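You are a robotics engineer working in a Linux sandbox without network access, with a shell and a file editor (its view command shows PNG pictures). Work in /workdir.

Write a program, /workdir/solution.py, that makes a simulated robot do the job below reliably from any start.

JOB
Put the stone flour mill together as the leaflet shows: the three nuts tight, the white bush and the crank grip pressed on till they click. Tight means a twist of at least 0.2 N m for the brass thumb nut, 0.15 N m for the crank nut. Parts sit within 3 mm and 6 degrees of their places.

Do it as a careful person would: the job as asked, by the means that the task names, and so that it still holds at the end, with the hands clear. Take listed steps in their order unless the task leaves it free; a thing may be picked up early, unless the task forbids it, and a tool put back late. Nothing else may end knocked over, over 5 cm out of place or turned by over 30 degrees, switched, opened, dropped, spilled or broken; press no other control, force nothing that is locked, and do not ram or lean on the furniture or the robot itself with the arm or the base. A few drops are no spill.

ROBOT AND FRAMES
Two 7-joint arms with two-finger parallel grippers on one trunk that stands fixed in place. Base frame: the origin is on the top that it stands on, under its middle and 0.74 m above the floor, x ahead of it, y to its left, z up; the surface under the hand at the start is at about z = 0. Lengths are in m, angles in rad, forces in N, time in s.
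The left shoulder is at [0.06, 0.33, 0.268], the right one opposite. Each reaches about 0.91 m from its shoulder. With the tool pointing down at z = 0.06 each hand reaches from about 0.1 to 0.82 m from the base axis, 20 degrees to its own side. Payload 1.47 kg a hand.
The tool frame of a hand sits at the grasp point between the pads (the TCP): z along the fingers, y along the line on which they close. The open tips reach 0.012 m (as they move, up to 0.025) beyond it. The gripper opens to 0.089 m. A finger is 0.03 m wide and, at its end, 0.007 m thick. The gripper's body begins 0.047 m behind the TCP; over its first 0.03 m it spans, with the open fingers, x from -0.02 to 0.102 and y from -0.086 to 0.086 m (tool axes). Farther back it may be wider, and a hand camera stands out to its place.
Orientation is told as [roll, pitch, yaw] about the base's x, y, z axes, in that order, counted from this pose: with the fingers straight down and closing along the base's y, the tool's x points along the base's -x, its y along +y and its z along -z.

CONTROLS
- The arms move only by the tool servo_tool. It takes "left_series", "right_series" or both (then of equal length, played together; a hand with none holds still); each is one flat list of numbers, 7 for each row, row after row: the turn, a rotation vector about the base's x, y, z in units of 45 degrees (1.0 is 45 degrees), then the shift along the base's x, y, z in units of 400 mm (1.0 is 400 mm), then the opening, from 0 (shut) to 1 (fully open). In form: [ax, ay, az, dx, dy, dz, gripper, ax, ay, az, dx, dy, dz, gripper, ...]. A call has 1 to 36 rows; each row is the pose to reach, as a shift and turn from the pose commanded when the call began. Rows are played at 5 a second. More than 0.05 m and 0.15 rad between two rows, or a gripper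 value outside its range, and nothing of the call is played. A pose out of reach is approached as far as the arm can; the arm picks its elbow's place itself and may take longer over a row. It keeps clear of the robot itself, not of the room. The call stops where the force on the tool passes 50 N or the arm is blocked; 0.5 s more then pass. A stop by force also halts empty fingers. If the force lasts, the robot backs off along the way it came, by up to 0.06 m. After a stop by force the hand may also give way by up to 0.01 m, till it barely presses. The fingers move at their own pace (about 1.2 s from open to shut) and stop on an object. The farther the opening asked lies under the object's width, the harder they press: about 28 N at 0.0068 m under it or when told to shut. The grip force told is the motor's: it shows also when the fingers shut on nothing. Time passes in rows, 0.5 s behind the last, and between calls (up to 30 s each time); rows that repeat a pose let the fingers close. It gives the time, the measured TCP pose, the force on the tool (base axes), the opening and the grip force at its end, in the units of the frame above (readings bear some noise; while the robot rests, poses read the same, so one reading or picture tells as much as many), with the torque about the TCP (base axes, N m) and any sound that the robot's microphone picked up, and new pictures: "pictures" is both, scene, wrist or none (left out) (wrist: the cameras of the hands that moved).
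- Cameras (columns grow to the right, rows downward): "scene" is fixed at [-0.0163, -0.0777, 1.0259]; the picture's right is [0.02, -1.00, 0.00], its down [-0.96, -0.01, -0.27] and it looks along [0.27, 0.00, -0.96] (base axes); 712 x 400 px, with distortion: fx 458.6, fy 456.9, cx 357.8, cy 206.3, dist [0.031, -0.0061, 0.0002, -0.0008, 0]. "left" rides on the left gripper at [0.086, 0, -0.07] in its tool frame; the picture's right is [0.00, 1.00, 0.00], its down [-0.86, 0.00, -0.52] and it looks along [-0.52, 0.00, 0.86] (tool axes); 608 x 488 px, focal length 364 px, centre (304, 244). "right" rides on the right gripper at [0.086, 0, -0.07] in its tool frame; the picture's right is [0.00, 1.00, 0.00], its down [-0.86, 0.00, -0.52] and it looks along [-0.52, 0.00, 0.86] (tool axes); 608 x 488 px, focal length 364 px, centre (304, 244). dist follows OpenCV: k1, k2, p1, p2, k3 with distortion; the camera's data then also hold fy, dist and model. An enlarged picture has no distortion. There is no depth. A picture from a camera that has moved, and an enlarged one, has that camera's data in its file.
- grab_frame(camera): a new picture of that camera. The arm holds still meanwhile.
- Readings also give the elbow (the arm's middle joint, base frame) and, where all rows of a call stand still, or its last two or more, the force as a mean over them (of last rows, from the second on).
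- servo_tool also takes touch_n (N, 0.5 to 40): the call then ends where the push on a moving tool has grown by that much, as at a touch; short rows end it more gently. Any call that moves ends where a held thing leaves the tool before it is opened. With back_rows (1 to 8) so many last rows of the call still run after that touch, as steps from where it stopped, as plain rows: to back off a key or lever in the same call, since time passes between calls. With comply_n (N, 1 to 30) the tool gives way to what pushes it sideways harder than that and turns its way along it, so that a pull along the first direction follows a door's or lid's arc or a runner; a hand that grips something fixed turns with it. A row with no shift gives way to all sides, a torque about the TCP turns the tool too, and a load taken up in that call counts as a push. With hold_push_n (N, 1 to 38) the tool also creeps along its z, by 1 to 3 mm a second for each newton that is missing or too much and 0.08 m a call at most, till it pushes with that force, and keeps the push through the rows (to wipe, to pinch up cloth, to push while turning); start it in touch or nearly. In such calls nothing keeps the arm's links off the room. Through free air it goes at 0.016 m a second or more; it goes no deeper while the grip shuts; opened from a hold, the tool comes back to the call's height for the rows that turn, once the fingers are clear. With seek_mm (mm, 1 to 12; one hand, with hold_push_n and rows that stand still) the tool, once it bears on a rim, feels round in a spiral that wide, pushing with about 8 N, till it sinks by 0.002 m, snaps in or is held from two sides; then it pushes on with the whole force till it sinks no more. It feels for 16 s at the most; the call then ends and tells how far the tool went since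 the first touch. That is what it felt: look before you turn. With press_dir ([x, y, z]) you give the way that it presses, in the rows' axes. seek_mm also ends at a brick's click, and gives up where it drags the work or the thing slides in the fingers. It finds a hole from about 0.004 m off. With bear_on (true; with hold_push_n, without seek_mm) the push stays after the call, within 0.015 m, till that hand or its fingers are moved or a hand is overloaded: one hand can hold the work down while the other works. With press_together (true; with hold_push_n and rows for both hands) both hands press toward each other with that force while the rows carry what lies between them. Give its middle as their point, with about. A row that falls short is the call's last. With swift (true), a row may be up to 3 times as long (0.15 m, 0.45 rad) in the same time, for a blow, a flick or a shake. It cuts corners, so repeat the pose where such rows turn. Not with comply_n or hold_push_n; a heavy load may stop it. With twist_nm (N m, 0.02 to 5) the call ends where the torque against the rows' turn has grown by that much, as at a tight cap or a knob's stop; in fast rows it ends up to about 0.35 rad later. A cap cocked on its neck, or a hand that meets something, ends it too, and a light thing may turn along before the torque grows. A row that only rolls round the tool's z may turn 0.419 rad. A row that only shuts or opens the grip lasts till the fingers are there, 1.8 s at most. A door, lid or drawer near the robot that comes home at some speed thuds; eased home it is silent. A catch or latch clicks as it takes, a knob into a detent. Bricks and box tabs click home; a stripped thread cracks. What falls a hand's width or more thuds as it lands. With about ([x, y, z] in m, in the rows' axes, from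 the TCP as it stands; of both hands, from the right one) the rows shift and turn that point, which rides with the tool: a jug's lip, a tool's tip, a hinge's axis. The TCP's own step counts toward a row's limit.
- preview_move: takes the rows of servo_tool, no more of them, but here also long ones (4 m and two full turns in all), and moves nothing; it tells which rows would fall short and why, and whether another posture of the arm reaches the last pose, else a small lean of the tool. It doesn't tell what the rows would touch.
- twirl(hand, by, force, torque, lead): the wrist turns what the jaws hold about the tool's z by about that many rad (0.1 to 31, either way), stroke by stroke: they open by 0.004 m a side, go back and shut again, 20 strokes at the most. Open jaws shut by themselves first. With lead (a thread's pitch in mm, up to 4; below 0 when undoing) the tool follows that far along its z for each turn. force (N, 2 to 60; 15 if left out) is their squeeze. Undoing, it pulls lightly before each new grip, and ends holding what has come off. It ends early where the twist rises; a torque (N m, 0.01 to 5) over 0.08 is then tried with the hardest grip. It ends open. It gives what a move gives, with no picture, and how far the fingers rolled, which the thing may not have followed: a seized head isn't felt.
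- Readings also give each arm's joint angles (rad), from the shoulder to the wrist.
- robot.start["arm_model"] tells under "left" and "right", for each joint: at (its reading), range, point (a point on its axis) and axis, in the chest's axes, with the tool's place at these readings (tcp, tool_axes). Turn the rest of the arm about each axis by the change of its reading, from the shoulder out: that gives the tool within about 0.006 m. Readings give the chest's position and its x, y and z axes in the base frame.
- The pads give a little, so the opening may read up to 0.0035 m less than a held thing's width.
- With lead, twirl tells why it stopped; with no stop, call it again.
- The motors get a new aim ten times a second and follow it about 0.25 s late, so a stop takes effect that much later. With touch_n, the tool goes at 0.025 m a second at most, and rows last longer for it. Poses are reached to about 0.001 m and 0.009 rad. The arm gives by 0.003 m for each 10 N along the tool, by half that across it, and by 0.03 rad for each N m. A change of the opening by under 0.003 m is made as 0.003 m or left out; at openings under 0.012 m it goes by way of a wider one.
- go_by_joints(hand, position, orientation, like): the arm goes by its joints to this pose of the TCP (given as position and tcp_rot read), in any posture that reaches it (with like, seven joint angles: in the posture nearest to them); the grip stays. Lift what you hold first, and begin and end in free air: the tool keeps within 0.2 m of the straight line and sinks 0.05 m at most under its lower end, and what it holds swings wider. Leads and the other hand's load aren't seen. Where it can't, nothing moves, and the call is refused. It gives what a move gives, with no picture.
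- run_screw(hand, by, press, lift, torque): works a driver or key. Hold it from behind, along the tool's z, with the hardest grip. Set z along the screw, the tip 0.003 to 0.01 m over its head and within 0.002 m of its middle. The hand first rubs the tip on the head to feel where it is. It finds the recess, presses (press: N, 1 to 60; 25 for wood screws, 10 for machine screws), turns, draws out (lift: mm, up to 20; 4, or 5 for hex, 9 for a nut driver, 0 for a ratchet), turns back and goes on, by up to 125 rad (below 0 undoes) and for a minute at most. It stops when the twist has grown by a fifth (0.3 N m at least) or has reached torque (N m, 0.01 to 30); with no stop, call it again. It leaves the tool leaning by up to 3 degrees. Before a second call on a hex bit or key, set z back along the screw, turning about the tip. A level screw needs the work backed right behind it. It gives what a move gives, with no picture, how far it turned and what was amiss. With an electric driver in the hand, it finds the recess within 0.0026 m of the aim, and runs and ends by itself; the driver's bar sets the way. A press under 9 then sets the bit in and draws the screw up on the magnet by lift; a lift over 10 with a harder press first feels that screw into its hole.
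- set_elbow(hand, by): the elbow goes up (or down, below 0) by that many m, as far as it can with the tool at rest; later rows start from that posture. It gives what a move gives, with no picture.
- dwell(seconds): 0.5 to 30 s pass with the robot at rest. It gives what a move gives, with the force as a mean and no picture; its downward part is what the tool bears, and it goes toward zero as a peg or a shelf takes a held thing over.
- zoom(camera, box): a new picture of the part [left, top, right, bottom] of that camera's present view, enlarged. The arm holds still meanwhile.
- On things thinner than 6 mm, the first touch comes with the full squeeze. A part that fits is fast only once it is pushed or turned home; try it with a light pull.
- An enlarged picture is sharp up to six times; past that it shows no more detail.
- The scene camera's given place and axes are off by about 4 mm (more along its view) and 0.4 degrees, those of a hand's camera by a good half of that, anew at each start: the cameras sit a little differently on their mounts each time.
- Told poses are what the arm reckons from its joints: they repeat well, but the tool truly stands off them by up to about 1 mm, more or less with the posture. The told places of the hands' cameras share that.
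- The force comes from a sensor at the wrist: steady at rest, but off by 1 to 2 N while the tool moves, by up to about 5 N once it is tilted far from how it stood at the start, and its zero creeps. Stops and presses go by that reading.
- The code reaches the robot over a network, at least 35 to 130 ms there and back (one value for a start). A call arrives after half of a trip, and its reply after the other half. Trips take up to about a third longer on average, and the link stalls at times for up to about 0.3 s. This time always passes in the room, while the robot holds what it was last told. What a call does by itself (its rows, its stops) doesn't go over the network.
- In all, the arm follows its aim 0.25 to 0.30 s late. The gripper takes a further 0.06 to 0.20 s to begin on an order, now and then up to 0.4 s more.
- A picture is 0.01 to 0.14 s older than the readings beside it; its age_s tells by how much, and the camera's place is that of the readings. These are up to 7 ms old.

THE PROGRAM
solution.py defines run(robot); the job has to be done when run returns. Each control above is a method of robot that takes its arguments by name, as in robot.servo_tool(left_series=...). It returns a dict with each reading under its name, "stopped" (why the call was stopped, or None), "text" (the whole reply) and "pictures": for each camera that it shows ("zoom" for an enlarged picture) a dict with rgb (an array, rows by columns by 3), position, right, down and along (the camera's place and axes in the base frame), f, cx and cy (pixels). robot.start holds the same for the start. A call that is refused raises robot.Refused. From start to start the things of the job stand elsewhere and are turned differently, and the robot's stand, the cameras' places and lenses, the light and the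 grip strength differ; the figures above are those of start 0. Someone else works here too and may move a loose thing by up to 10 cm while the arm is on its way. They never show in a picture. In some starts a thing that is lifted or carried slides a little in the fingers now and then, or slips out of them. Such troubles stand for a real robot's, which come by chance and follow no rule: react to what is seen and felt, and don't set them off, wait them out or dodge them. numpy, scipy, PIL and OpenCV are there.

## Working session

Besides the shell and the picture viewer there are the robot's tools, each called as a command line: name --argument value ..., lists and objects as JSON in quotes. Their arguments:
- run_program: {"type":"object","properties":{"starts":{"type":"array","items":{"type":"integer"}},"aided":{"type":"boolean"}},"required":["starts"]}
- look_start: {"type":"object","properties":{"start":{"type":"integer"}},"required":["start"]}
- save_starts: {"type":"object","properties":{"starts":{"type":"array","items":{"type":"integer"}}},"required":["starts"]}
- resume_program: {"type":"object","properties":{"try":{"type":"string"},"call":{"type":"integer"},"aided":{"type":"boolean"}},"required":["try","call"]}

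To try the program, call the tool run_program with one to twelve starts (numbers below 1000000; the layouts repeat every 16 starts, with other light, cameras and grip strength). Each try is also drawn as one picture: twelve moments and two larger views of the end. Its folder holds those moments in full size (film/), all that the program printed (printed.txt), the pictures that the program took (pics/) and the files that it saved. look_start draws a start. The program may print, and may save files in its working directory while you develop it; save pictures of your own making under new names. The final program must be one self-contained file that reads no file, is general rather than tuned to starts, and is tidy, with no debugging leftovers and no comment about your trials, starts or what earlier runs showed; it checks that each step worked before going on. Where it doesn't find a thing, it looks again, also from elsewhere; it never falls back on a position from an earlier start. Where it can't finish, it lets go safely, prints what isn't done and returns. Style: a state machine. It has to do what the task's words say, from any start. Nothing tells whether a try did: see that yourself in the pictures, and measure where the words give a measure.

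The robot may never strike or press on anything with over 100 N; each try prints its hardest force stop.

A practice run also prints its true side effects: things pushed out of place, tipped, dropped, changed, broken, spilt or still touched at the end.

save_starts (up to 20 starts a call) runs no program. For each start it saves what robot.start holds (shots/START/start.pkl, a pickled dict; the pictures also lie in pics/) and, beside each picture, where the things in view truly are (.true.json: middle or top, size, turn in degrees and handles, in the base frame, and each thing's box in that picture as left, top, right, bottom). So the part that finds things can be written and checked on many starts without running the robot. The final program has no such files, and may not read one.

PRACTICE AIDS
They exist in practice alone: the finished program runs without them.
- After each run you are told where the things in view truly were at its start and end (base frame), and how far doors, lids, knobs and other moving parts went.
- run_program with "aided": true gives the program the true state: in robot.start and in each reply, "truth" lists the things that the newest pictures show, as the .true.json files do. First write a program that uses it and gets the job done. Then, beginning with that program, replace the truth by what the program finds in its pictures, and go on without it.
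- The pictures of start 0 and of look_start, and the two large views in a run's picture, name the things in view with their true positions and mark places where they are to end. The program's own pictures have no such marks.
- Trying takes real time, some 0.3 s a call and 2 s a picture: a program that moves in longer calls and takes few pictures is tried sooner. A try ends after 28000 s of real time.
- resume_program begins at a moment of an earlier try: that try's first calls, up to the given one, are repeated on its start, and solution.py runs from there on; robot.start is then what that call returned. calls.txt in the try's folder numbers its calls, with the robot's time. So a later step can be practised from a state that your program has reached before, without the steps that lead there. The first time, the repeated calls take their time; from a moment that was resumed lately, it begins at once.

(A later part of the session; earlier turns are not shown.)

```bash
cd /workdir/work; cat src/f_find.py
```

```text
# ---------------------------------------------------------------- finding things on the table

CLUTTER_TOP = 0.27


def tones(view):
    """A picture's lightness and hue on a log scale, and where it is even."""
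    tone = cv2.GaussianBlur(np.log(view.rgb.astype(np.float32) + 20), (0, 0), 0.9)
    light = tone.mean(axis=2)
    slope = np.hypot(*(cv2.Sobel(light, -1, *d, scale=1 / 8) for d in ((1, 0), (0, 1))))
    return light, tone - light[..., None], slope < 0.012 + 2.2 * np.percentile(slope[::4, ::4], 30)


def patches(mask):
    """The connected patches of a mask, as labels and the size of each."""
    _, labels, stats, _ = cv2.connectedComponentsWithStats(mask.astype(np.uint8), connectivity=4)
    return labels, stats[:, cv2.CC_STAT_AREA] * (np.arange(len(stats)) > 0)


def table_grey(views):
    """The table's lightness and hue as one camera shows them: those of the largest even, grey patch."""
    greys = []
    for light, hue, even in map(tones, views):
        labels, sizes = patches(even & (light > 4.2) & (np.abs(hue).max(axis=2) < 0.16))
        patch = labels == sizes.argmax()
        greys.append([np.median(light[patch]), *np.median(hue[patch], axis=0)])
    return np.median(greys, axis=0)


class Shot:
    """A wide view of the table: where it shows bare table, and all colours as they differ from the table's.
    The robot's own links, given as points, are never taken for table."""

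    def __init__(self, view, grey, links=()):
        light, hue, even = tones(view)
        light, hue = light - grey[0], hue - grey[1:].astype(np.float32)
        plain = (even & (np.linalg.norm(hue, axis=2) < 0.025) & (light > -0.7) & (light < 0.35)).astype(np.uint8)
        for point in links:
            if view.grain(point) > 0.05 / view.f:
                cv2.circle(plain, np.round(view.project(point)).astype(int).tolist(), int(0.07 / view.grain(point)), 0, -1)
        grain = view.pose.p[2] / view.f
        gap = cv2.getStructuringElement(cv2.MORPH_ELLIPSE, (1 + 2 * round(5 * MM / grain),) * 2)
        labels, sizes = patches(cv2.morphologyEx(plain, cv2.MORPH_OPEN, gap))
        self.view, self.bare = view, (sizes * grain ** 2 > 0.004)[labels].astype(np.uint8)
        light -= np.median(light[self.bare > 0]) if self.bare.any() else 0.0
        self.colours = np.dstack([light, hue[..., 0], hue[..., 2]]).astype(np.float16)

    def colour_of(self, thing):
        pixels = self.view.project(thing.corners)
        low, high = np.maximum(pixels.min(0), 0), np.minimum(pixels.max(0), self.view.size - 1)
        grid = np.stack(np.meshgrid(*np.linspace(low, high, 22).T), -1).reshape(-1, 2)
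        on_it = hidden(self.view.on_level(grid, -MM), self.view.pose.p, [(thing.kind.solids, thing.pose)])
        columns, rows = np.round(grid[on_it] if on_it.any() else grid).astype(int).T
        return np.median(self.colours[rows, columns].astype(float), axis=0)

    def sight_of(self, thing):
        """The share of a part that is in the picture and clear of the fingers."""
        points, view = np.vstack([thing.corners, (thing.corners + thing.middle) / 2]), self.view
        return np.mean(view.shows(view.project(points), 0) & ~hidden(points, view.pose.p, view.bodies))

    def confirm(self, agreed):
        """Keeps only the bare patches that other pictures bear out in good part."""
        labels, sizes = patches(self.bare)
        self.bare &= (np.bincount(labels.ravel(), agreed.ravel()) > 0.25 * sizes)[labels]

    def forget(self, thing):
        """Counts a part, with the shadow round it, as bare table, unless something else hides it."""
        near, round_it = np.zeros((2, *self.bare.shape), np.uint8)
        for outline in outlines(thing.kind, thing.pose, self.view.project):
            for mask, width in ((near, 0.018), (round_it, 0.05)):
                cv2.fillPoly(mask, [outline], 1)
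                cv2.polylines(mask, [outline], True, 1, max(1, int(width / max(self.view.grain(thing.pose.p), 1e-4))))
        if 3 * np.sum(self.bare[round_it > near]) > np.sum(round_it > near):
            self.bare |= near


def seen_through(thing, shots):
    """Whether several shots show bare table where a part's middle should be."""
    pixels = [(shot, shot.view.project(thing.middle)) for shot in shots]
    return sum(bool(shot.view.shows(pixel) and shot.bare[int(pixel[1]), int(pixel[0])]) for shot, pixel in pixels) > 1


def outlines(kind, pose, project):
    """Polygons that together cover a part in a picture or on a map."""
    for solid in kind.solids:
        if not isinstance(solid, Wire):
            pixels = np.round(project(pose(solid_points(solid)))).astype(np.int32)
            is_plate = isinstance(solid, Prism) and solid.high[2] < 0.01 and abs(pose.R[2, 2]) > 0.9
            yield from np.split(pixels, 2) if is_plate else [cv2.convexHull(pixels)]


class Chart:
    """A grid over the table; rows run along y and columns along x."""

    def __init__(self, cell):
        self.cell, self.low = cell, np.array([-0.04, -0.84])
        self.size = [round(0.88 / cell), round(1.68 / cell)]

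    def place(self, columns, rows):
        return self.low[0] + self.cell * columns, self.low[1] + self.cell * rows

    def warp(self, view, z):
        """The mapping from a picture to the grid, laid at this height."""
        pixels = (view.size * np.array([(0.3, 0.3), (0.7, 0.3), (0.7, 0.7), (0.3, 0.7)])).astype(np.float32)
        cells = (view.on_level(pixels, z)[:, :2] - self.low) / self.cell
        return cv2.getPerspectiveTransform(pixels, cells.astype(np.float32))

    def empty(self, shots, z):
        """How many pictures see through each cell, at this height, to bare table."""
        return sum(cv2.warpPerspective(shot.bare, self.warp(shot.view, z), self.size, flags=cv2.INTER_NEAREST)
                   for shot in shots)


def guises(kind, fallen):
    """How a part may be met on the table: as it is laid out or, if it may have fallen, any way up."""
    ways = kind.attitudes if fallen else {GRIP: kind.attitudes[1:2], SHAFT: []}.get(kind, kind.attitudes[:1])
    return [Thing(kind, resting(kind, R)) for R in ways] + [Thing(HOLDER, Pose())] * (kind is SHAFT)


def candidates(guise, known, shots, chart):
    """The places where an island in the bare table, less the known things, has about the outline of a part;
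    the likeliest first."""
    kind = guise.kind
    filled = np.float32(chart.empty(shots, 0.7 * guise.pose(solid_points(kind.body))[:, 2].max()) == 0)
    for thing in known:
        for outline in outlines(thing.kind, thing.pose, lambda points: (points[:, :2] - chart.low) / chart.cell):
            cv2.fillPoly(filled, [outline], 0.0)
            cv2.polylines(filled, [outline], True, 0.0, 3)
    half = int((extent(kind.solids)[1] + 0.016) / chart.cell)
    poses = [guise.pose.spun(yaw, 0 * UP) for yaw in np.arange(0, guise.period - 0.01, TURN / 24)]
    poses = poses if guise.period > SIXTH else [guise.pose]
    score, which = np.zeros_like(filled), np.zeros(filled.shape, np.uint8)
    for number, pose in enumerate(poses):
        shape = np.zeros((2 * half + 1,) * 2, np.uint8)
        for outline in outlines(kind, pose, lambda points: points[:, :2] / chart.cell + half):
            cv2.fillPoly(shape, [outline], 1)
        outside = cv2.distanceTransform(1 - shape, cv2.DIST_L2, 3) * chart.cell
        core, rim = outside <= 2.5 * MM, (outside > 6 * MM) & (outside < 14 * MM)
        match = cv2.filter2D(filled, -1, (core / core.sum() - rim / rim.sum()).astype(np.float32))
        which[match > score], score = number, np.maximum(score, match)
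    while score.max() > 0.3:
        _, peak, _, (column, row) = cv2.minMaxLoc(score)
        cv2.circle(score, (column, row), int(0.016 / chart.cell), 0.0, -1)
        yield peak, Thing(kind, poses[which[row, column]].shifted((*chart.place(column, row), 0)))


def likeness(thing, shots, riders=()):
    """Sets a candidate's place right, and tells how well the nearest pictures bear out its edges and, unless other
    parts stand on it, its colour."""
    kind = thing.kind
    shots = sorted((shot for shot in shots if shot.sight_of(thing) > 0.4),
                   key=lambda shot: np.linalg.norm(thing.middle - shot.view.pose.p) - shot.sight_of(thing))[:4]

    def off_colour():
        misses = [0.0 if riders else kind.unlike(shot.colour_of(thing)) for shot in shots]
        return np.percentile(misses, 25) if shots else math.inf

    if off_colour() > 4:
        return 0.0
    turns = np.radians(range(-12, 13, 3) if thing.period > SIXTH else (0,))
    spread = (5 * MM, 5 * MM, 0, 0, 0, 0.1 * (len(turns) > 1))
    freedom = Freedom((9 * MM, 9 * MM, 0), spread, [(0, 0, turn) for turn in turns])
    views = [shot.view.cut(thing.corners, 0.02) for shot in shots]
    poses = [search_pose(kind.solids, thing.pose, view, freedom, riders, view.grain(thing.pose.p)) for view in views]
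    middles = np.array([pose(kind.middle) for pose in poses])
    scatter = np.linalg.norm(middles - np.median(middles, axis=0), axis=1)
    fit = fit_model(kind.solids, poses[scatter.argmin()], views, Freedom((0, 0, 0), spread), riders)
    thing.pose = fit.pose
    return fit.share - 0.15 * max(off_colour() - 1, 0) - 0.02 * np.median(scatter) / MM - 0.15 / len(views)


def overlap(a, b):
    """Whether two things would have to share their ground."""
    hulls = [cv2.convexHull(np.float32(thing.pose(part_points(thing.kind))[:, :2] / MM)) for thing in (a, b)]
    return cv2.intersectConvexConvex(*hulls)[0] > 0.2 * min(map(cv2.contourArea, hulls))


def proposals(kind, known, fallen, shots):
    """Candidates for a part, each with a score, leaving out what stands where known things do."""
    for guise in guises(kind, fallen):
        fresh = ((outline, thing) for outline, thing in candidates(guise, known, shots, Chart(2 * MM))
                 if not any(overlap(thing, other) for other in known))
        for outline, thing in itertools.islice(fresh, int(8 + 0.2 / extent(kind.solids)[1])):
            thing.stray = fallen and thing.kind not in (BASE, HOLDER)
            score = likeness(thing, shots) + 0.5 * outline - 0.03 * fallen * thing.pose.lean
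            yield score - 0.5 * (fallen and thing.kind is HOLDER and seen_through(thing, shots)), thing


def find_parts(wanted, known, room, shots, least, fallen=False):
    """Shares the likely places out among the wanted parts. The kit's parts lie together, so what lies far from
    the rest counts for less; so do a place where a close look did not find the part, and one that something else
    has always taken up."""
    found = sorted(((score, kind, thing) for kind in dict.fromkeys(wanted)
                    for score, thing in proposals(kind, known + room.holders * (kind is not SHAFT), fallen, shots)
                    if score > least),
                   key=lambda entry: -entry[0])
    if not found:
        return []
    centre = np.median([thing.middle for thing in known or [entry[2] for entry in found[:12]]], axis=0)
    places, worth, choices = [], np.zeros((len(wanted), len(found))), {}
    for score, kind, thing in found:
        score -= max(apart(thing.middle, centre) - 0.45, 0) + least
        score -= 0.15 * sum(other.kind is kind and apart(other.middle, thing.middle) < 0.012 for other in room.doubts)
        score -= 0.3 * (clearance(thing.middle[None], room.foreign or TRUNK) < 0)
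        place = next((i for i, other in enumerate(places) if overlap(thing, other)), len(places))
        places += [thing] * (place == len(places))
        for row in (row for row, other in enumerate(wanted) if other is kind and score > worth[row, place]):
            worth[row, place], choices[row, place] = score, thing
    return [choices[pair] for pair in zip(*linear_sum_assignment(worth, maximize=True)) if pair in choices]


def lettered_way(base, shots):
    """The base's pose or its half turn, whichever has the bright lettering over the drawer's opening."""
    strip = level(np.mgrid[-40:41:2, -41:-28:2].reshape(2, -1).T, 47) * MM

    def brightness(pose):
        return sum(np.mean(sampled(shot.view.rgb, shot.view.project(pose(strip))))
                   for shot in shots if shot.sight_of(base) > 0.9)

    return max((base.pose, base.pose.spun(math.pi)), key=brightness)


def find_mill(room, shots):
    """Finds the mill after it has been moved. Once it bears parts, it is taken to have turned by little."""
    base, before, places = room.base, room.base.pose, []
    for _, guess in itertools.islice(candidates(Thing(BASE, Pose()), room.loose, shots, Chart(2 * MM)), 4):
        guess.pose = guess.pose.spun(wrap(before.yaw - guess.pose.yaw) - wrap(before.yaw - guess.pose.yaw, math.pi))
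        for _ in range(2):
            room.move_mill(guess.pose)
            score = likeness(guess, shots, [(thing.kind.solids, thing.pose) for thing in room.mill if thing.step])
        places.append((score, guess.pose if len(room.mill) > 1 else lettered_way(guess, shots)))
    room.move_mill(max([(0.3, before), *places], key=lambda place: place[0])[1])


def camera_tilts(albums, things):
    """For each camera's album of shots, the small turn about the finger tips that makes them all agree on where
    the parts are. The parts are moved to those places."""
    tips, sightings = MOUNT.inverse((0, 0, tip_length(OPEN))), []
    freedom = Freedom((5 * MM, 5 * MM, 0), (5 * MM, 5 * MM, 0, 0, 0, 0))
    for (camera, album), (number, thing) in itertools.product(enumerate(albums), enumerate(things)):
        for view in (shot.view for shot in album if shot.sight_of(thing) == 1):
            fit = fit_model(thing.kind.solids, thing.pose, [view.cut(thing.corners, 0.012)], freedom)
            if fit.share > 0.5:
                sightings.append((camera, number, view.pose, view.pose.inverse(fit.pose(thing.kind.middle))))

    def unpack(values):
        turns, shifts = values[:6].reshape(2, 3) * 0.002, level(values[6:].reshape(-1, 2), 0) * 0.01
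        return [Pose(tips - turned(turn) @ tips, turned(turn)) for turn in turns], shifts

    def misses(values):
        tilts, shifts = unpack(values)
        middles = [thing.middle + shift for thing, shift in zip(things, shifts)]
        rays = [unit((pose @ tilts[camera]).inverse(middles[number])) - unit(seen)
                for camera, number, pose, seen in sightings]
        return np.concatenate([0.5 * values, np.ravel(rays) / 0.001])

    tilts, shifts = unpack(least_squares(misses, np.zeros(6 + 2 * len(things)), loss="soft_l1", ftol=1e-4).x)
    for thing, shift in zip(things, shifts):
        thing.pose = thing.pose.shifted(shift)
    return tilts


def map_room(room, shots):
    """Notes the bare table and, as columns of clutter, the wall along its far edge and everything else that the
    pictures can't see through."""
    chart = Chart(8 * MM)
    agreed = np.uint8(chart.empty(shots, 0.0) > 1)
    for shot in shots:
        shot.confirm(cv2.warpPerspective(agreed, chart.warp(shot.view, 0.0), shot.view.size.tolist(),
                                         flags=cv2.INTER_NEAREST | cv2.WARP_INVERSE_MAP))
        for thing in room.things:
            shot.forget(thing)
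    labels, sizes = patches(chart.empty(shots, 0.0) > 0)
    x, y = chart.place(*np.meshgrid(*map(np.arange, chart.size)))
    cells = np.stack([x, y, 0 * x], axis=-1)
    table = (labels == sizes.argmax()) & (x > 0.1)
    room.floor = cells[::2, ::2][table[::2, ::2]]
    known = [piece for thing in room.things + room.holders for piece in thing.columns] or TRUNK
    standing = np.array([gaps(row, known)[0].min(axis=1) > 0.012 for row in cells]) & (x > 0.06)
    heights = np.zeros_like(x)
    for foot in (np.zeros(2), *(arm.shoulder for arm in room.arms)):
        standing &= np.hypot(x - foot[0], y - foot[1]) > 0.11
    for z in np.arange(4 * MM, CLUTTER_TOP, 0.02):
        standing &= chart.empty(shots, z) == 0
        heights[standing] = z + 0.02
    far_edge = x[0, table.sum(axis=0) * chart.cell > 0.24].max(initial=0.6)
    room.clutter = [column(far_edge + 0.105, 0, 1, half=(0.1, 1))]
    for i, strip in enumerate(heights.T):
        for top, run in itertools.groupby(enumerate(strip), key=lambda cell: cell[1]):
            rows = [row for row, _ in run]
            if top:
                half = np.array([1, len(rows)]) * chart.cell / 2
                room.clutter.append(column(*chart.place(i, np.mean(rows)), top, half=tuple(half)))
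    room.foreign = room.foreign or room.clutter
```

```bash
cd /workdir/work; cat src/d_arm.py
```

```text
# ---------------------------------------------------------------- the arms

OPEN = 0.0888
DOWN = np.diag([-1.0, 1.0, -1.0])
MOUNT = Pose((0.0855, 0.0, -0.0695), turned((0.0, -0.5436, 0.0)) @ about_z(math.pi / 2))
SIDES = ("left", "right")
UPPER_ARM, FOREARM, ELBOW_SET, WRIST, WRIST_OFFSET = 0.2977, 0.3512, 0.2225, 0.247, 0.076
LINK_RADIUS = 0.055


class Trouble(Exception):
    """A step did not go as it should; the state machine decides what comes next."""


def hand_pose(p, yaw, pitch=0.0):
    """A tool pose with the fingers down, pitched about the line on which they close."""
    return Pose(p, about_z(yaw) @ turned((0.0, pitch, 0.0)) @ DOWN)


def tip_length(opening):
    """How far the finger tips reach beyond the TCP."""
    return math.sqrt(0.055 ** 2 - (0.035465 - (OPEN - opening) / 2) ** 2) - 0.030


def line(start, goal, step=0.04, turn=0.13):
    """Rows from one pose straight to another."""
    swing = turn_of(goal.R @ start.R.T)
    count = max(1, math.ceil(np.linalg.norm(goal.p - start.p) / step), math.ceil(np.linalg.norm(swing) / turn))
    return [Pose(start.p + (goal.p - start.p) * share, turned(swing * share) @ start.R)
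            for share in np.arange(1, count + 1) / count]


def path(start, legs):
    """Rows along several legs, each a goal with the length of its rows."""
    rows = []
    for goal, step in legs:
        rows += line(rows[-1] if rows else start, goal, step)
    return rows


def fingers(opening):
    """The two fingers as solids in the tool's frame."""
    half, tip = opening / 2 / MM, tip_length(opening) / MM
    return [Box(-15, 15, side * half, side * (half + thick), tip - high, tip - low)
            for side in (-1, 1) for thick, low, high in ((7.3, 0, 11), (14, 11, 58))]


def hand_body(opening):
    """The rest of the gripper, its camera and the wrist as solids in the tool's frame."""
    half, tip = opening / 2 / MM, tip_length(opening) / MM
    knuckle = min(86, half + 50)
    return [Box(-19, 19, -half - 25, half + 25, -70, tip - 58), Box(-27, 27, -50, 50, -100, -47),
            Box(-19, 19, -knuckle, knuckle, -100, -min(35 + 0.6 * half, 58)), Box(-38, 38, -50, 50, -160, -100),
            Box(27, 103, -17, 17, -100, -62), Box(-56, -35, -25, 25, -118, -78), Box(-46, 46, -46, 46, -300, -160)]


def finger_lines(opening):
    """The straight edges of the fingers that their own camera sees."""
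    half, tip = opening / 2 / MM, tip_length(opening) / MM - 1.25
    lines = []
    for s in (-1, 1):
        lines += [[(-10, s * half, tip), (10, s * half, tip)],
                  [(-14, s * half, tip - 5), (-14, s * half, tip - 32)],
                  [(15, s * (half + 6.95), tip - 5), (15, s * (half + 6.95), tip - 16)]]
    return [Wire(points, closed=False) for points in lines]


def camera_mount(pictures):
    """How a camera sits on its hand, from where its pictures show the open fingers."""
    freedom = Freedom((8 * MM,) * 3, (5 * MM,) * 3 + (0.003,) * 3, pivot=MOUNT.p)
    mounts = [fit_model(finger_lines(OPEN), Pose(), [View(picture, MOUNT)], freedom).pose.inverse for picture in pictures]
    shift = np.median([mount.p for mount in mounts], axis=0)
    return min(mounts, key=lambda mount: np.linalg.norm(mount.p - shift)) @ MOUNT


class Arm:
    """One arm: its latest readings, the pose it was last told, what it holds, and its camera."""

    def __init__(self, robot, side):
        self.robot, self.side = robot, side
        self.sign = 1 if side == "left" else -1
        self.model = {name: np.array(value, float) for name, value in robot.start["arm_model"][side].items()}
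        self.chest = np.array(robot.start["chest position"], float)
        self.shoulder = self.chest + self.model["point"][0]
        self.parking = hand_pose(self.shoulder * (1, 1, 0) + (0.02, self.sign * 0.42, 0.35), -self.sign * TURN / 4)
        self.mount, self.lens, self.grey = MOUNT, robot.start["pictures"][side], None
        self.opening = self.gripped = OPEN
        self.load = self.in_hand = self.retreat = None
        self.clicks = 0
        self.note(robot.start)
        self.aim = self.tool

    def note(self, reply):
        def reading(name):
            return np.array(reply[f"{self.side}_{name}"], float)

        self.tool = Pose(reading("position"), Rotation.from_euler("xyz", reading("tcp_rot")).as_matrix() @ DOWN)
        self.force, self.joints = reading("wrist_force"), reading("joint angles")
        self.width, self.squeeze = float(reading("gripper_width")), float(reading("gripper_force"))
        self.clicks += any(sound in str(reply.get("heard")) for sound in ("snap", "click"))
        self.reply = reply
        if self.load:
            self.load.pose = self.tool @ self.in_hand

    @property
    def laden(self):
        """Whether the jaws still stand at the width of the part that they took."""
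        return self.load is not None and self.width > self.gripped - 3 * MM

    @property
    def spine(self):
        """Points along the arm from its foot to its wrist."""
        return np.vstack([np.linspace(self.shoulder * (1, 1, 0), self.shoulder, 9), self.frames(self.joints)[1]])

    # -- posture

    def posture(self, pose):
        """The joint angles that reach a pose with the elbow straight up, and the spare reach."""
        hub, z = pose((0.0, 0.0, -WRIST)) - self.shoulder, pose.R[:, 2]
        forearm = unit(hub * (1, 1, 0))
        for _ in range(6):
            offset = unit(forearm - (forearm @ z) * z)
            x, y, up = hub - WRIST_OFFSET * offset
            bearing, out = math.atan2(y, x), math.hypot(x, y)
            span = math.hypot(out, up)
            bend = (UPPER_ARM ** 2 + span ** 2 - FOREARM ** 2) / (2 * UPPER_ARM * span)
            upper = math.atan2(up, out) + math.acos(min(max(bend, -1), 1))
            fore = math.atan2(up - UPPER_ARM * math.sin(upper), out - UPPER_ARM * math.cos(upper)) - ELBOW_SET
            forearm = np.array([math.cos(fore) * math.cos(bearing), math.cos(fore) * math.sin(bearing), math.sin(fore)])
        across = np.array([-math.sin(bearing), math.cos(bearing), 0.0])
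        roll = angle_about(forearm, across, cross(forearm, z))
        wind = angle_about(z, offset, pose.R[:, 0])
        joints = np.array([-self.sign * bearing, 1.392 - upper, 0.0, 0.1815 + upper - fore, -self.sign * roll,
                           math.acos(min(max(forearm @ z, -1), 1)), -self.sign * wind])
        return joints, UPPER_ARM + FOREARM - 5 * MM - span

    def frames(self, joints):
        """The tool's pose at these joint angles, and points along the arm from the shoulder to the wrist."""
        pose, points = Pose(self.chest), []
        for point, R in zip(self.model["point"], turned(self.model["axis"] * (joints - self.model["at"])[:, None])):
            points.append(pose(point))
            pose = pose @ Pose(point - R @ point, R)
        links = np.vstack([np.linspace(points[a], points[b], 6)[1:] for a, b in ((1, 3), (3, 4))])
        return pose @ Pose(self.model["tcp"], self.model["tool_axes"].T), links

    def swing(self, start, goal):
        """What the arm passes through when its joints turn evenly from one posture to another."""
        count = 3 + int(np.abs(goal - start) @ (20, 15, 10, 15, 8, 8, 3))
        return [self.frames(joints) for joints in np.linspace(start, goal, count)]

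    def wound(self, pose, angle):
        """A pose with the fingers down, turned till the last joint stands at this angle."""
        return pose.spun(self.sign * (angle - self.posture(pose)[0][6]))

    def within_reach(self, pose):
        inward = unit((self.shoulder - pose.p) * (1, 1, 0))
        for _ in range(60):
            if self.posture(pose)[1] >= 0.008:
                break
            pose = pose.shifted(0.004 * inward)
        return pose

    # -- motion

    def series(self, rows):
        values, turn = [], np.zeros(3)
        for pose in rows:
            short = turn_of(pose.R @ self.aim.R.T)
            turn = short if np.linalg.norm(short - turn) < math.pi else short - TURN * unit(short)
            values += [*turn / (math.pi / 4), *(pose.p - self.aim.p) / 0.4, min(max(self.opening / OPEN, 0.0), 1.0)]
        return [float(value) for value in values]

    def servo(self, rows, **options):
        self.note(self.robot.servo_tool(**{f"{self.side}_series": self.series(rows)}, pictures="none", **options))

    def arrived(self, goal):
        """Tells whether the tool got to where it was sent, and keeps track of the pose it was told."""
        off, twist, load = self.tool.p - goal.p, turn_of(self.tool.R @ goal.R.T), np.linalg.norm(self.force)
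        there = np.linalg.norm(off) < (4 + 0.4 * load) * MM and np.linalg.norm(twist) < 0.04
        there, trust = there and not self.reply["stopped"], 0.15 * (load < 4)
        self.aim = Pose(goal.p + trust * off, turned(trust * twist) @ goal.R) if there else self.tool
        return there

    def play(self, rows, **options):
        """Plays rows and tells whether all of them were reached."""
        while rows:
            now, rows = rows[:36], rows[36:]
            self.servo(now, **options)
            if not self.arrived(now[-1]):
                return False
        return True

    def move(self, goal, step=0.04, **options):
        """Goes straight to a pose and comes to rest there."""
        return self.play(line(self.aim, goal, step) + [goal], **options)

    def roll(self, angle, step=0.4, **options):
        """Turns the tool clockwise about its own axis, once the jaws are at their opening."""
        angles = np.linspace(0, angle, 1 + math.ceil(abs(angle) / step))
        return self.play([self.aim @ flat(0, 0, yaw=part) for part in angles], **options)

    def wind_to(self, angle):
        """Rolls till the last joint stands at this angle, counted clockwise."""
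        return self.roll(angle + self.sign * self.joints[6])

    def set_opening(self, opening):
        self.opening = opening
        self.play([self.aim])

    def shut_on(self, width):
        """Shuts the jaws, and makes sure that they hold something of this width."""
        self.set_opening(0.0)
        if self.squeeze < 20:
            self.play([self.aim] * 3)
        if abs(self.width - width) > 2.5 * MM:
            raise Trouble(f"the jaws closed to {self.width / MM:.0f} mm")
        self.gripped = width

    def swing_to(self, goal, joints):
        """Goes by the joints to a pose and posture, or else along the same way in rows."""
        orientation = Rotation.from_matrix(goal.R @ DOWN).as_euler("xyz")
        try:
            self.note(self.robot.go_by_joints(hand=self.side, position=goal.p.tolist(),
                                              orientation=orientation.tolist(), like=joints.tolist()))
        except self.robot.Refused:
            stops = [tool for tool, _ in self.swing(self.joints, joints)[1:-1]] + [goal]
            return self.play(path(self.aim, [(stop, 0.04) for stop in stops]))
        return self.arrived(goal)

    def twirl(self, by, torque):
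        """Screws on what lies between the jaws, and tells whether the torque was reached."""
        self.note(self.robot.twirl(hand=self.side, by=by, torque=torque, lead=THREAD / MM))
        self.aim, self.opening = self.tool, self.width
        return "torque" in str(self.reply["stopped"])

    def back_off(self):
        """Opens the jaws a little and goes back to the free pose that the tool came from."""
        goal, self.retreat, self.opening = self.retreat, None, min(self.width + 0.016, OPEN)
        self.play([self.aim] + line(self.aim, Pose(goal.p, self.aim.R), 0.012))

    def lean(self, force):
        """Presses straight down till something clicks, making up for the arm's give."""
        outward, start = unit((self.aim.p - self.shoulder) * (1, 1, 0)), self.aim
        clicks = self.clicks
        for _ in range(16):
            more = min(force + 2 - self.force[2], 4)
            goal = self.aim.shifted(MM * (0.12 * self.force * (1, 1, 0) - more * (0.45 * UP + 0.2 * outward)))
            self.servo([goal])
            self.aim = self.tool if self.reply["stopped"] else goal
            sunk = start.p[2] - self.tool.p[2]
            if self.clicks > clicks or self.reply["stopped"] or self.force[2] > force or sunk > 6 * MM:
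                break
        self.move(start, 4 * MM)

    def haul(self, shift):
        """Drags a heavy thing over the table with part of its weight taken off, and then eases off."""
        start, end = self.aim, self.aim.raised(3 * MM).shifted(shift + 5 * MM * unit(shift))
        self.servo(path(start, [(start.raised(3 * MM), MM), (end, 4 * MM)]))
        self.aim = self.tool if self.reply["stopped"] else end
        self.move(Pose((*self.tool.p[:2], start.p[2]), start.R), 3 * MM)

    # -- the camera

    def view_of(self, picture, tool=None):
        tool = tool or self.tool
        return View(picture, tool @ self.mount, [(fingers(self.width), tool)])

    def shots(self, pictures):
        """Shots from wide pictures, each with the tool's pose and the robot's links.
        The first ones also tell how the camera sits and how it shows the table."""
        if self.grey is None:
            self.mount = camera_mount([picture for picture, _, _ in pictures])
            self.grey = table_grey([self.view_of(picture) for picture, _, _ in pictures])
        return [Shot(self.view_of(picture, tool), self.grey, links) for picture, tool, links in pictures]

    def picture(self):
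        return self.robot.grab_frame(camera=self.side)["pictures"][self.side]

    def close_view(self, points, margin=4 * MM):
        """An enlarged picture that takes in the given points."""
        whole = self.view_of(self.lens)
        size = whole.size.astype(float)
        pixels = np.clip(whole.project(points), 0, size)
        span = np.ptp(pixels, axis=0) + 2 * margin / abs(whole.grain(np.mean(points, axis=0)))
        half = size / 2 * np.clip((span / size).max(), 1 / 6, 1.0)
        middle = np.clip((pixels.min(0) + pixels.max(0)) / 2, half, size - half)
        box = [int(round(value)) for value in (*(middle - half), *(middle + half))]
        return self.view_of(self.robot.zoom(camera=self.side, box=box)["pictures"]["zoom"])
```

```bash
cd /workdir/work; cat lg; cat inject3.py; ./lg 041_start130 78 100 230
```

```text
#!/bin/bash
awk -v a=$2 -v b=$3 '{ if (match($0,/\[call [0-9]+/)) c=substr($0,RSTART+6,RLENGTH-6)+0; if (c>=a && c<=b) print }' /workdir/runs/$1*/log.txt | grep -vE '^(\[call|LOCATE|CHECK|CHOOSE|    thing)' | sed 's/ turn \[[^]]* \([^ ]*\) *\]/ yaw \1/; s/  */ /g' | cut -c1-${4:-140}
# ---- development harness: parts laid down the wrong way up on purpose
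_SURVEYS, _LIMIT = 18, 6000
_errand_for, _set_down = Planner.errand_for, Job.set_down
def _throws(seed):
    plan = {CRANK: [(2, 1.57), (2, 1.9), (0, 2.0)][seed % 3]}
    plan.update([(DRAWER, (1, 1.57)), (GRIP, (0, 1.15)), (DRAWER, (0, 2.0)), (WASHER, (0, 1.57))][seed % 4:][:1])
    if seed % 6 == 1: plan[CORK] = (0, 1.57)
    return plan
def _throw(self, thing, number, angle):
    spaces = self.spaces((thing,)); picks = []
    for p in self.picks(thing, spaces, True):
        tool = thing.pose @ p.grasp; pitch = math.asin(tool.R[2, 0])
        along = abs(tool.R[:, 1] @ thing.pose.R[:, 0]) > 0.99
        if p.ease > 0.1 and p.hold is thing.kind.holds[number] and abs(pitch) > 0.5 and (number != 2 or along):
            R = turned((-1 if pitch > 0.1 else 1) * angle * tool.R[:, 1]) @ thing.pose.R
            if thing.kind is GRIP and R[2, 2] > 0: continue
            picks.append((p, R))
    for h in (0.001, 0.01, 0.025):
        few = [Errand(thing, p.arm, p.hold, p.grasp, resting(thing.kind, R).raised(h), p.ease, p.merit) for arm in self.room.arms for p, R in [q for q in picks if q[0].arm is arm][:4]]
        e = few and self.put_away(few, spaces)
        if e: e.throw = True; return e
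def _throwing_errand_for(self, step):
    seed = int(os.getcwd().split('start')[-1]); done = self.__dict__.setdefault('thrown', set()); plan = _throws(seed)
    if step.kind in plan and step.kind.name not in done and self.workable(self.room.base.pose, 0.1) and not self.site:
        for how in [plan[step.kind]] + [(0, 1.9), (2, 1.57)] * (step.kind is CRANK):
            e = _throw(self, next(t for t in self.room.loose if t.kind is step.kind), *how)
            if e: return e
        done.add(step.kind.name)
    return _errand_for(self, step)
def _throwing_set_down(self):
    e = self.errand
    if not e.__dict__.get('throw'): return _set_down(self)
    arm = e.arm; self.planner.thrown.add(e.thing.kind.name); e.throw = False
    self.travel(arm, e.goal.raised(0.03) @ arm.in_hand.inverse); arm.move(e.goal @ arm.in_hand.inverse, 4 * MM, touch_n=4)
    print('    LAID', e.thing.kind.name, e.thing.middle / MM, 'lean %.0f' % math.degrees(e.thing.pose.lean))
    arm.set_opening(min(arm.width + 0.024, OPEN)); arm.move(arm.aim.advanced(-0.03).raised(0.01), 0.01); arm.move(arm.aim.raised(0.05)); arm.gripped = 1.0
    raise Trouble('laid wrong on purpose')
Planner.errand_for, Job.set_down = _throwing_errand_for, _throwing_set_down
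ALIGN [call 81 t 156 real 356]
 fit 007 cork pad d [ 0.35 -0.01 -0.31] yaw share 0.81 n 440
 fit 008 base d [ 0.36 -0.14 -0. ] yaw 0.1 share 0.94 n 655
 fit 009 base d [ 0.36 -0.14 -0. ] yaw 0.1 share 0.94 n 655
INSERT [call 84 t 158 real 363]
 -- [0.16 0.32 1.9 ] F [-0.2 -0.1 0.4] stopped in row 35 
 at [ 0.08 0.42 50.7 ] seat [ 0. 0. 51.] F [-0.2 -0.1 0.4]
 fit 010 cork pad d [0.11 0.4 0. ] yaw 0. share 0.75 n 432
cork pad: in place
 cpu 1.9
 errand drawer left from [326.95 -62.19 16.3 ] to [ 212.33 -314.43 82.92] ease 0.63 w 57.8 lean 0.60 q7 -0.9 -2.4
 fit 011 drawer d [-0.06 0.15 0. ] yaw 0. share 0.71 n 480
 fit 012 drawer d [10.9 0.87 0. ] yaw -0.2 share 0.30 n 555
 fit 013 drawer d [-2.47 -0.01 0. ] yaw -0.2 share 0.53 n 548
GRASP [call 91 t 177 real 398]
drawer: could not pick it up: the jaws closed to 67 mm
RECOVER [call 93 t 182 real 406]
SEARCH [call 95 t 187 real 411]
drawer: the drawer is not where it was
SURVEY [call 95 t 187 real 411]
 cpu 7.9
```

```bash
cd /workdir/work; cat devlog.py; cat ls.py; cat zv.py; cat dg.py
```

```text
# ---- development harness: overlays, call counting, checkpoints
import os, glob, pickle, time, sys
np.set_printoptions(precision=2, suppress=True, linewidth=200)
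os.makedirs('fits', exist_ok=True); os.makedirs('states', exist_ok=True)
_T0, _LIMIT, _SURVEYS = time.time(), 5400, 10
import builtins
_log = open('log.txt', 'a')
def print(*a, **k):
    builtins.print(*a, file=_log, flush=True)
    if isinstance(a[0], str) and a[0].startswith(('not done', 'DEV')) and not _dev.get('told'):
        _dev['told'] = True; builtins.print(*a)
_dev = dict(n=0, calls=0, t=0.0, key=None)
def snap(view, tag, solids=None, pose=None, bodies=(), guess=None):
    im = view.rgb[:, :, ::-1].copy()
    if solids is not None:
        step = max(0.7e-3, 4 * view.grain(pose.p))
        for u, v in contour(solids, pose, view, step, bodies)[1]:
            im[int(round(v)), int(round(u))] = im[int(round(v)), int(round(u)) - 1] = (0, 0, 255)
    _dev['n'] += 1
    name = '%03d_%s' % (_dev['n'], tag.replace(' ', '_'))
    cv2.putText(im, name, (4, 18), 0, 0.6, (0, 255, 255), 2)
    cv2.imwrite('fits/%s.jpg' % name, im, [cv2.IMWRITE_JPEG_QUALITY, 93])
_fit_model = fit_model
def fit_model(solids, pose, views, freedom, bodies=()):
    fit = _fit_model(solids, pose, views, freedom, bodies)
    kinds = [k for k in globals().values() if isinstance(k, Kind) and any(s in k.solids for s in solids)]
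    if kinds and _dev.get('snaps', True):
        snap(views[0], kinds[0].name, solids, fit.pose, bodies)
        m = kinds[0].middle
        print('    fit %03d %-12s d %s turn %s share %.2f n %d' % (_dev['n'], kinds[0].name, (fit.pose(m) - pose(m)) @ freedom.axes / MM, np.degrees(turn_of(fit.pose.R @ pose.R.T) @ freedom.axes).round(1), fit.share, fit.count))
    return fit
class Counted:
    def __init__(self, robot):
        self._robot, self.start, self.Refused = robot, robot.start, robot.Refused
    def __getattr__(self, name):
        def call(**kw):
            _dev['calls'] += 1
            try:
                reply = getattr(self._robot, name)(**kw)
            except self.Refused as e:
                _dev['calls'] -= 1
                print('REFUSED', name, {k: np.array(v) for k, v in kw.items() if 'series' not in k}, _dev.get(kw.get('hand')), str(e)[:300]); raise
            odd = {k: v for k, v in reply.items() if k not in ('truth', 'text', 'pictures', 'stopped', 't', 'head pan, tilt', 'chest position', 'chest axes') and 'joints allow' not in k and 'times; it has' not in k and 'mean force' not in k and 'touch' not in k and 'as much as was asked' not in str(v)
                   and k.split('_', 1)[-1] not in ('position', 'tcp_rot', 'wrist_force', 'moment', 'gripper_width', 'gripper_force', 'joint angles', 'elbow')}
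            if odd and name not in ('zoom', 'preview_move', 'grab_frame'): print('    !! call', _dev['calls'], name, str(odd)[:330])
            if 't' in reply and 'left_position' in reply:
                _dev['t'], _dev['key'] = reply['t'], _key(reply)
                for s in SIDES: _dev[s] = np.array(reply[s + '_joint angles'])
            return reply
        return call
def _key(reply):
    return '%.2f_%.3f' % (reply['t'], sum(reply['left_joint angles']) + 2 * sum(reply['right_joint angles']))
class _Saver(pickle.Pickler):
    def persistent_id(self, obj):
        if isinstance(obj, Counted): return 'robot'
        if isinstance(obj, Step) and obj in LEAFLET: return 'step:%d' % LEAFLET.index(obj)
        if isinstance(obj, Kind) or (isinstance(obj, type) and obj.__module__ == Pose.__module__):
            for name, value in globals().items():
                if value is obj: return 'global:' + name
class _Loader(pickle.Unpickler):
    def persistent_load(self, key):
        if key == 'robot': return self.robot
        return LEAFLET[int(key[5:])] if key.startswith('step:') else globals()[key[7:]]
def checkpoint(job, tag=''):
    if _dev['key']:
        with open('states/%s.pkl' % _dev['key'], 'wb') as f: _Saver(f).dump((job, _dev['calls'], _dev['n']))
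        print('[call %d t %.0f] %s' % (_dev['calls'], _dev['t'], tag))
def restored(robot):
    if robot.start.get('t', 0) > 0:
        paths = sorted(glob.glob('/workdir/runs/*_%s/states/*.pkl' % os.getcwd().split('_')[-1]), reverse=True)
        here = np.array(_key(robot.start).split('_'), float)
        path = min(paths, key=lambda p: round(np.abs(np.array(os.path.basename(p)[:-4].split('_'), float) - here) @ (1, 20), 1))
        print('here', here)
        with open(path, 'rb') as f:
            loader = _Loader(f); loader.robot = robot
            job, _dev['calls'], _dev['n'] = loader.load()
        print('restored', path)
        return job

def _trace(name):
    method = getattr(Job, name)
    def traced(self):
        if name in ('choose',): checkpoint(self)
        t0 = time.process_time(); _dev['snaps'] = name != 'survey'
        print('%s  [call %d t %.0f real %.0f]' % (name.upper(), _dev['calls'], _dev['t'], time.time() - _T0), flush=True)
        if time.time() - _T0 > _LIMIT or (name == 'survey' and self.surveys >= _SURVEYS): print('DEV STOP'); return None
        try:
            nxt = method(self)
        finally:
            dt = time.process_time() - t0
            if dt > 1.5: print('    cpu %.1f' % dt)
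        e = self.errand
        if name == 'survey':
            for t in self.room.loose + [t for t in self.room.things if t.kind is BASE]: print('    thing %-12s' % t.kind.name, t.middle / MM, 'yaw %.0f lean %.2f' % (math.degrees(t.pose.yaw), t.pose.lean))
        if name == 'choose' and nxt is State.LOCATE:
            tool = e.thing.pose @ e.grasp
            print('  errand', e.thing.kind.name, e.arm.side, 'from', e.thing.middle / MM, 'to', 'SEAT' if e.step else e.goal.p / MM, 'ease %.2f' % e.ease, 'w %.1f' % (e.hold.width / MM),
                  'lean %.2f' % (math.pi - tool.lean), 'q7 %.1f %.1f' % (e.arm.posture(tool)[0][6], e.arm.posture(e.goal @ e.grasp)[0][6]))
        if name == 'grasp' and e.arm.load: print('    width %.1f' % (e.arm.width / MM), 'F', e.arm.force, 'grip', e.arm.reply[e.arm.side + '_gripper_force'], 'off', (e.arm.in_hand.p - e.grasp.inverse.p) / MM)
        if name == 'shut': print('    at', (self.room.base.pose.inverse @ self.room.fitted(DRAWER).pose).p / MM)
        if name in ('drag', 'shove'): print('    base', self.room.base.pose.p / MM, '%.1f' % math.degrees(self.room.base.pose.yaw))
        if name in ('insert', 'slide') and e.arm.load: print('    at', (self.room.base.pose.inverse @ e.arm.load.pose).p / MM, 'seat', self.step.at / MM, 'F', e.arm.force)
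        return nxt
    setattr(Job, name, traced)
for _s in State:
    if hasattr(Job, _s.name.lower()): _trace(_s.name.lower())
_twirl, _servo, _clamp = Arm.twirl, Arm.servo, Job.clamp_crank
def _traced_twirl(self, *a):
    r = _twirl(self, *a); print('    twirl z %.1f q7 %.2f' % (self.tool.p[2] / MM, self.joints[6]), 'F', self.force, self.reply['stopped']); return r
def _traced_servo(self, rows, **o):
    _servo(self, rows, **o)
    if o.get('touch_n') and sys._getframe(2).f_code.co_name in ('slide', 'shut', 'insert', 'go_on') or o.get('seek_mm') or sys._getframe(1).f_code.co_name == 'haul': print('    --', (self.tool.p - rows[-1].p) / MM, 'F', self.force, str(self.reply['stopped'])[:18], 'SEEK' if o.get('seek_mm') else '')
    if sys._getframe(1).f_code.co_name == 'lean': print('    lean', self.tool.p / MM, 'F', self.force)
    elif self.reply['stopped'] is None and (np.linalg.norm(self.tool.p - rows[-1].p) > 6 * MM or self.tool.angle_to(rows[-1]) > 0.04): print('    !! short', self.side, (self.tool.p - rows[-1].p) / MM, rows[-1].p, 'angle %.2f' % self.tool.angle_to(rows[-1]), self.joints)
def _traced_clamp(self, *a):
    r = _clamp(self, *a); arm = r[0]
    print('    clamp', arm.side, 'w %.1f' % (arm.width / MM), 'F', arm.force, 'grip', arm.reply[arm.side + '_gripper_force'], 'joints', arm.joints)
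    snap(arm.view_of(arm.picture()), 'clamp'); return r
Arm.twirl, Arm.servo, Job.clamp_crank = _traced_twirl, _traced_servo, _traced_clamp
_roll, _twice = Arm.roll, Job.sight_twice
def _traced_roll(self, angle, *a, **o):
    t0 = time.time(); r = _roll(self, angle, *a, **o)
    if o: print('    roll %.1f' % angle, r, 'z %.1f w %.1f q7 %.2f' % (self.tool.p[2] / MM, self.width / MM, self.joints[6]), 'F', self.force, 'M', np.array(self.reply[self.side + '_moment']), 't %.0f real %.0f' % (_dev['t'], time.time() - t0), self.reply['stopped'], flush=True)
    return r
def _traced_twice(self, arm, thing):
    p = thing.pose.p; _twice(self, arm, thing); print('    twice', (thing.pose.p - p) / MM, 'z %.1f' % (thing.pose.p[2] / MM))
Arm.roll, Job.sight_twice = _traced_roll, _traced_twice
def run(robot):
    robot = Counted(robot)
    job = restored(robot)
    job.run(State.CHOOSE) if job else Job(robot).run()
#!/usr/bin/env python3
"""ls.py RUN first last [cols] -> sheet of fit overlays"""
import sys, glob
from dev import *
run = sorted(glob.glob('/workdir/runs/%s*' % sys.argv[1]))[-1]
files = sorted(glob.glob(run + '/fits/*.jpg'))
sel = []
for a in sys.argv[2].split(','):
    if a[0].isdigit():
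        lo, hi = (a.split('-') * 2)[:2]
        sel += [f for f in files if int(lo) <= int(os.path.basename(f)[:3]) <= int(hi)]
    else:
        sel += [f for f in files if a in os.path.basename(f)]
cols = int(sys.argv[3]) if len(sys.argv) > 3 else 4
w = int(sys.argv[4]) if len(sys.argv) > 4 else 456
sheet([cv2.imread(f) for f in sel], cols, size=(w, w * 488 // 608))
print(len(sel), 'of', len(files))
"""views of saved zoom pictures, with the Job as it was"""
from rs import *
from dg import _L
import re
def jobs(run):
    out = {}
    for f in glob.glob('/workdir/runs/%s/states/*.pkl' % run):
        job, calls, n = _L(open(f, 'rb')).load(); out[calls] = job
    return out
def job_at(all_jobs, call): return all_jobs[max(c for c in all_jobs if c <= call)]
def zoom_view(run, call, arm, width=0.02):
    st = start(int(run.split('start')[1]) % 16); calls = [int(l.split()[0]) for l in open('/workdir/runs/%s/calls.txt' % run) if l.strip().endswith('zoom')]
    files = sorted(glob.glob('/workdir/runs/%s/pics/*_zoom.json' % run), key=lambda f: int(f.split('/')[-1].split('_')[0])); assert len(files) == len(calls), (len(files), len(calls))
    f = files[calls.index(call)][:-5]
    c = json.load(open(f + '.json')); c['rgb'] = cv2.imread(f + '.png')[:, :, ::-1]
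    cam = lambda c: Pose(np.array(c['position']), np.column_stack([c['right'], c['down'], c['along']]))
    told = tool_of(st, arm.side).inverse @ cam(st['pictures'][arm.side])
    tool = cam(c) @ told.inverse; U, _, V = np.linalg.svd(tool.R); tool = Pose(tool.p, U @ V)
    return View(c, tool @ arm.mount, [(fingers(width), tool)]), tool
def drawn(view, solids, pose, bodies=(), tag=''):
    im = view.rgb[:, :, ::-1].copy()
    for u, v in contour(solids, pose, view, max(0.5e-3, 4 * view.grain(pose.p)), bodies)[1]: cv2.circle(im, (int(round(u)), int(round(v))), 1, (0, 0, 255), -1)
    cv2.putText(im, tag, (4, 20), 0, 0.7, (0, 255, 255), 2); return im
def aligns(run, names):
    lines = open('/workdir/runs/%s/log.txt' % run).read().split('\n'); kind = None
    for i, l in enumerate(lines):
        m = re.match(r'  errand (.*) (left|right) from', l)
        if m: kind, side = m.groups()
        if l.startswith('INSERT') and kind in names:
            j = next(k for k in range(i + 1, len(lines)) if lines[k].startswith('    at '))
            yield kind, side, int(re.search(r'call (\d+)', l).group(1)), lines[i - 1], any('stuck' in x for x in lines[i:j]), lines[j]
from why import *
import sys, pickle
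class _L(pickle.Unpickler):
    def persistent_load(self, key):
        if key == 'robot': return None
        return LEAFLET[int(key[5:])] if key.startswith('step:') else globals().get(key[7:], Job)
def state_at(run, call):
    fs = sorted(glob.glob('/workdir/runs/%s*/states/*.pkl' % run), key=lambda f: float(os.path.basename(f).split('_')[0]))
    for f in fs:
        job, calls, n = _L(open(f, 'rb')).load()
        if calls >= call: return job
def show(job, thing, n=8):
    sp = job.planner.spaces((thing,)); print('thing', thing.kind.name, thing.middle, 'axis', thing.pose.R[:, 2], 'base', job.room.base.pose.p)
    picks = job.planner.picks(thing, sp, True)
    print(len(picks), 'picks', sum(p.ease > 0 for p in picks), 'feasible')
    for p in picks[:n]:
        t = thing.pose @ p.grasp
        print('  ', p.arm.side, 'lean %.2f ease %.2f' % (math.pi - t.lean, p.ease), 'rest %.2f' % p.rest.lean, 'leeway %.3f' % sp[p.arm].leeway(t), why(sp[p.arm], t, hand_points(p.hold.opening)))
if __name__ == '__main__':
    for run, call, kind in (('035_start76', 439, LID), ('035_start77', 362, NUT), ('035_start78', 455, CRANK)):
        job = state_at(run, call)
        for thing in job.room.loose:
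            if thing.kind is kind: show(job, thing)
```

```bash
cd /workdir/work; python3 ls.py 041_start130 11-20 4 400; grep -n "thing drawer" /workdir/runs/041_start130/log.txt; ls /workdir/runs/041_start130 /workdir/shots | head -40
```

```text
10 of 50
4:    thing drawer       [326.95 -62.19  16.3 ] yaw -87 lean 0.00
32:    thing drawer       [326.95 -62.19  16.3 ] yaw -87 lean 0.00
105:    thing drawer       [326.72 -61.98  16.3 ] yaw -87 lean 0.00
144:    thing drawer       [351.03 -60.47  16.3 ] yaw 93 lean 0.00
191:    thing drawer       [351.04 -60.47  16.3 ] yaw 93 lean 0.00
238:    thing drawer       [350.98 -60.71  16.3 ] yaw 93 lean 0.00
285:    thing drawer       [351.48 -60.73  16.3 ] yaw 93 lean 0.00
/workdir/runs/041_start130:
calls.txt
film
film.png
fits
log.txt
pics
printed.txt
solution.py
states

/workdir/shots:
0
1
10
11
12
13
14
15
2
3
4
5
6
7
8
9
```

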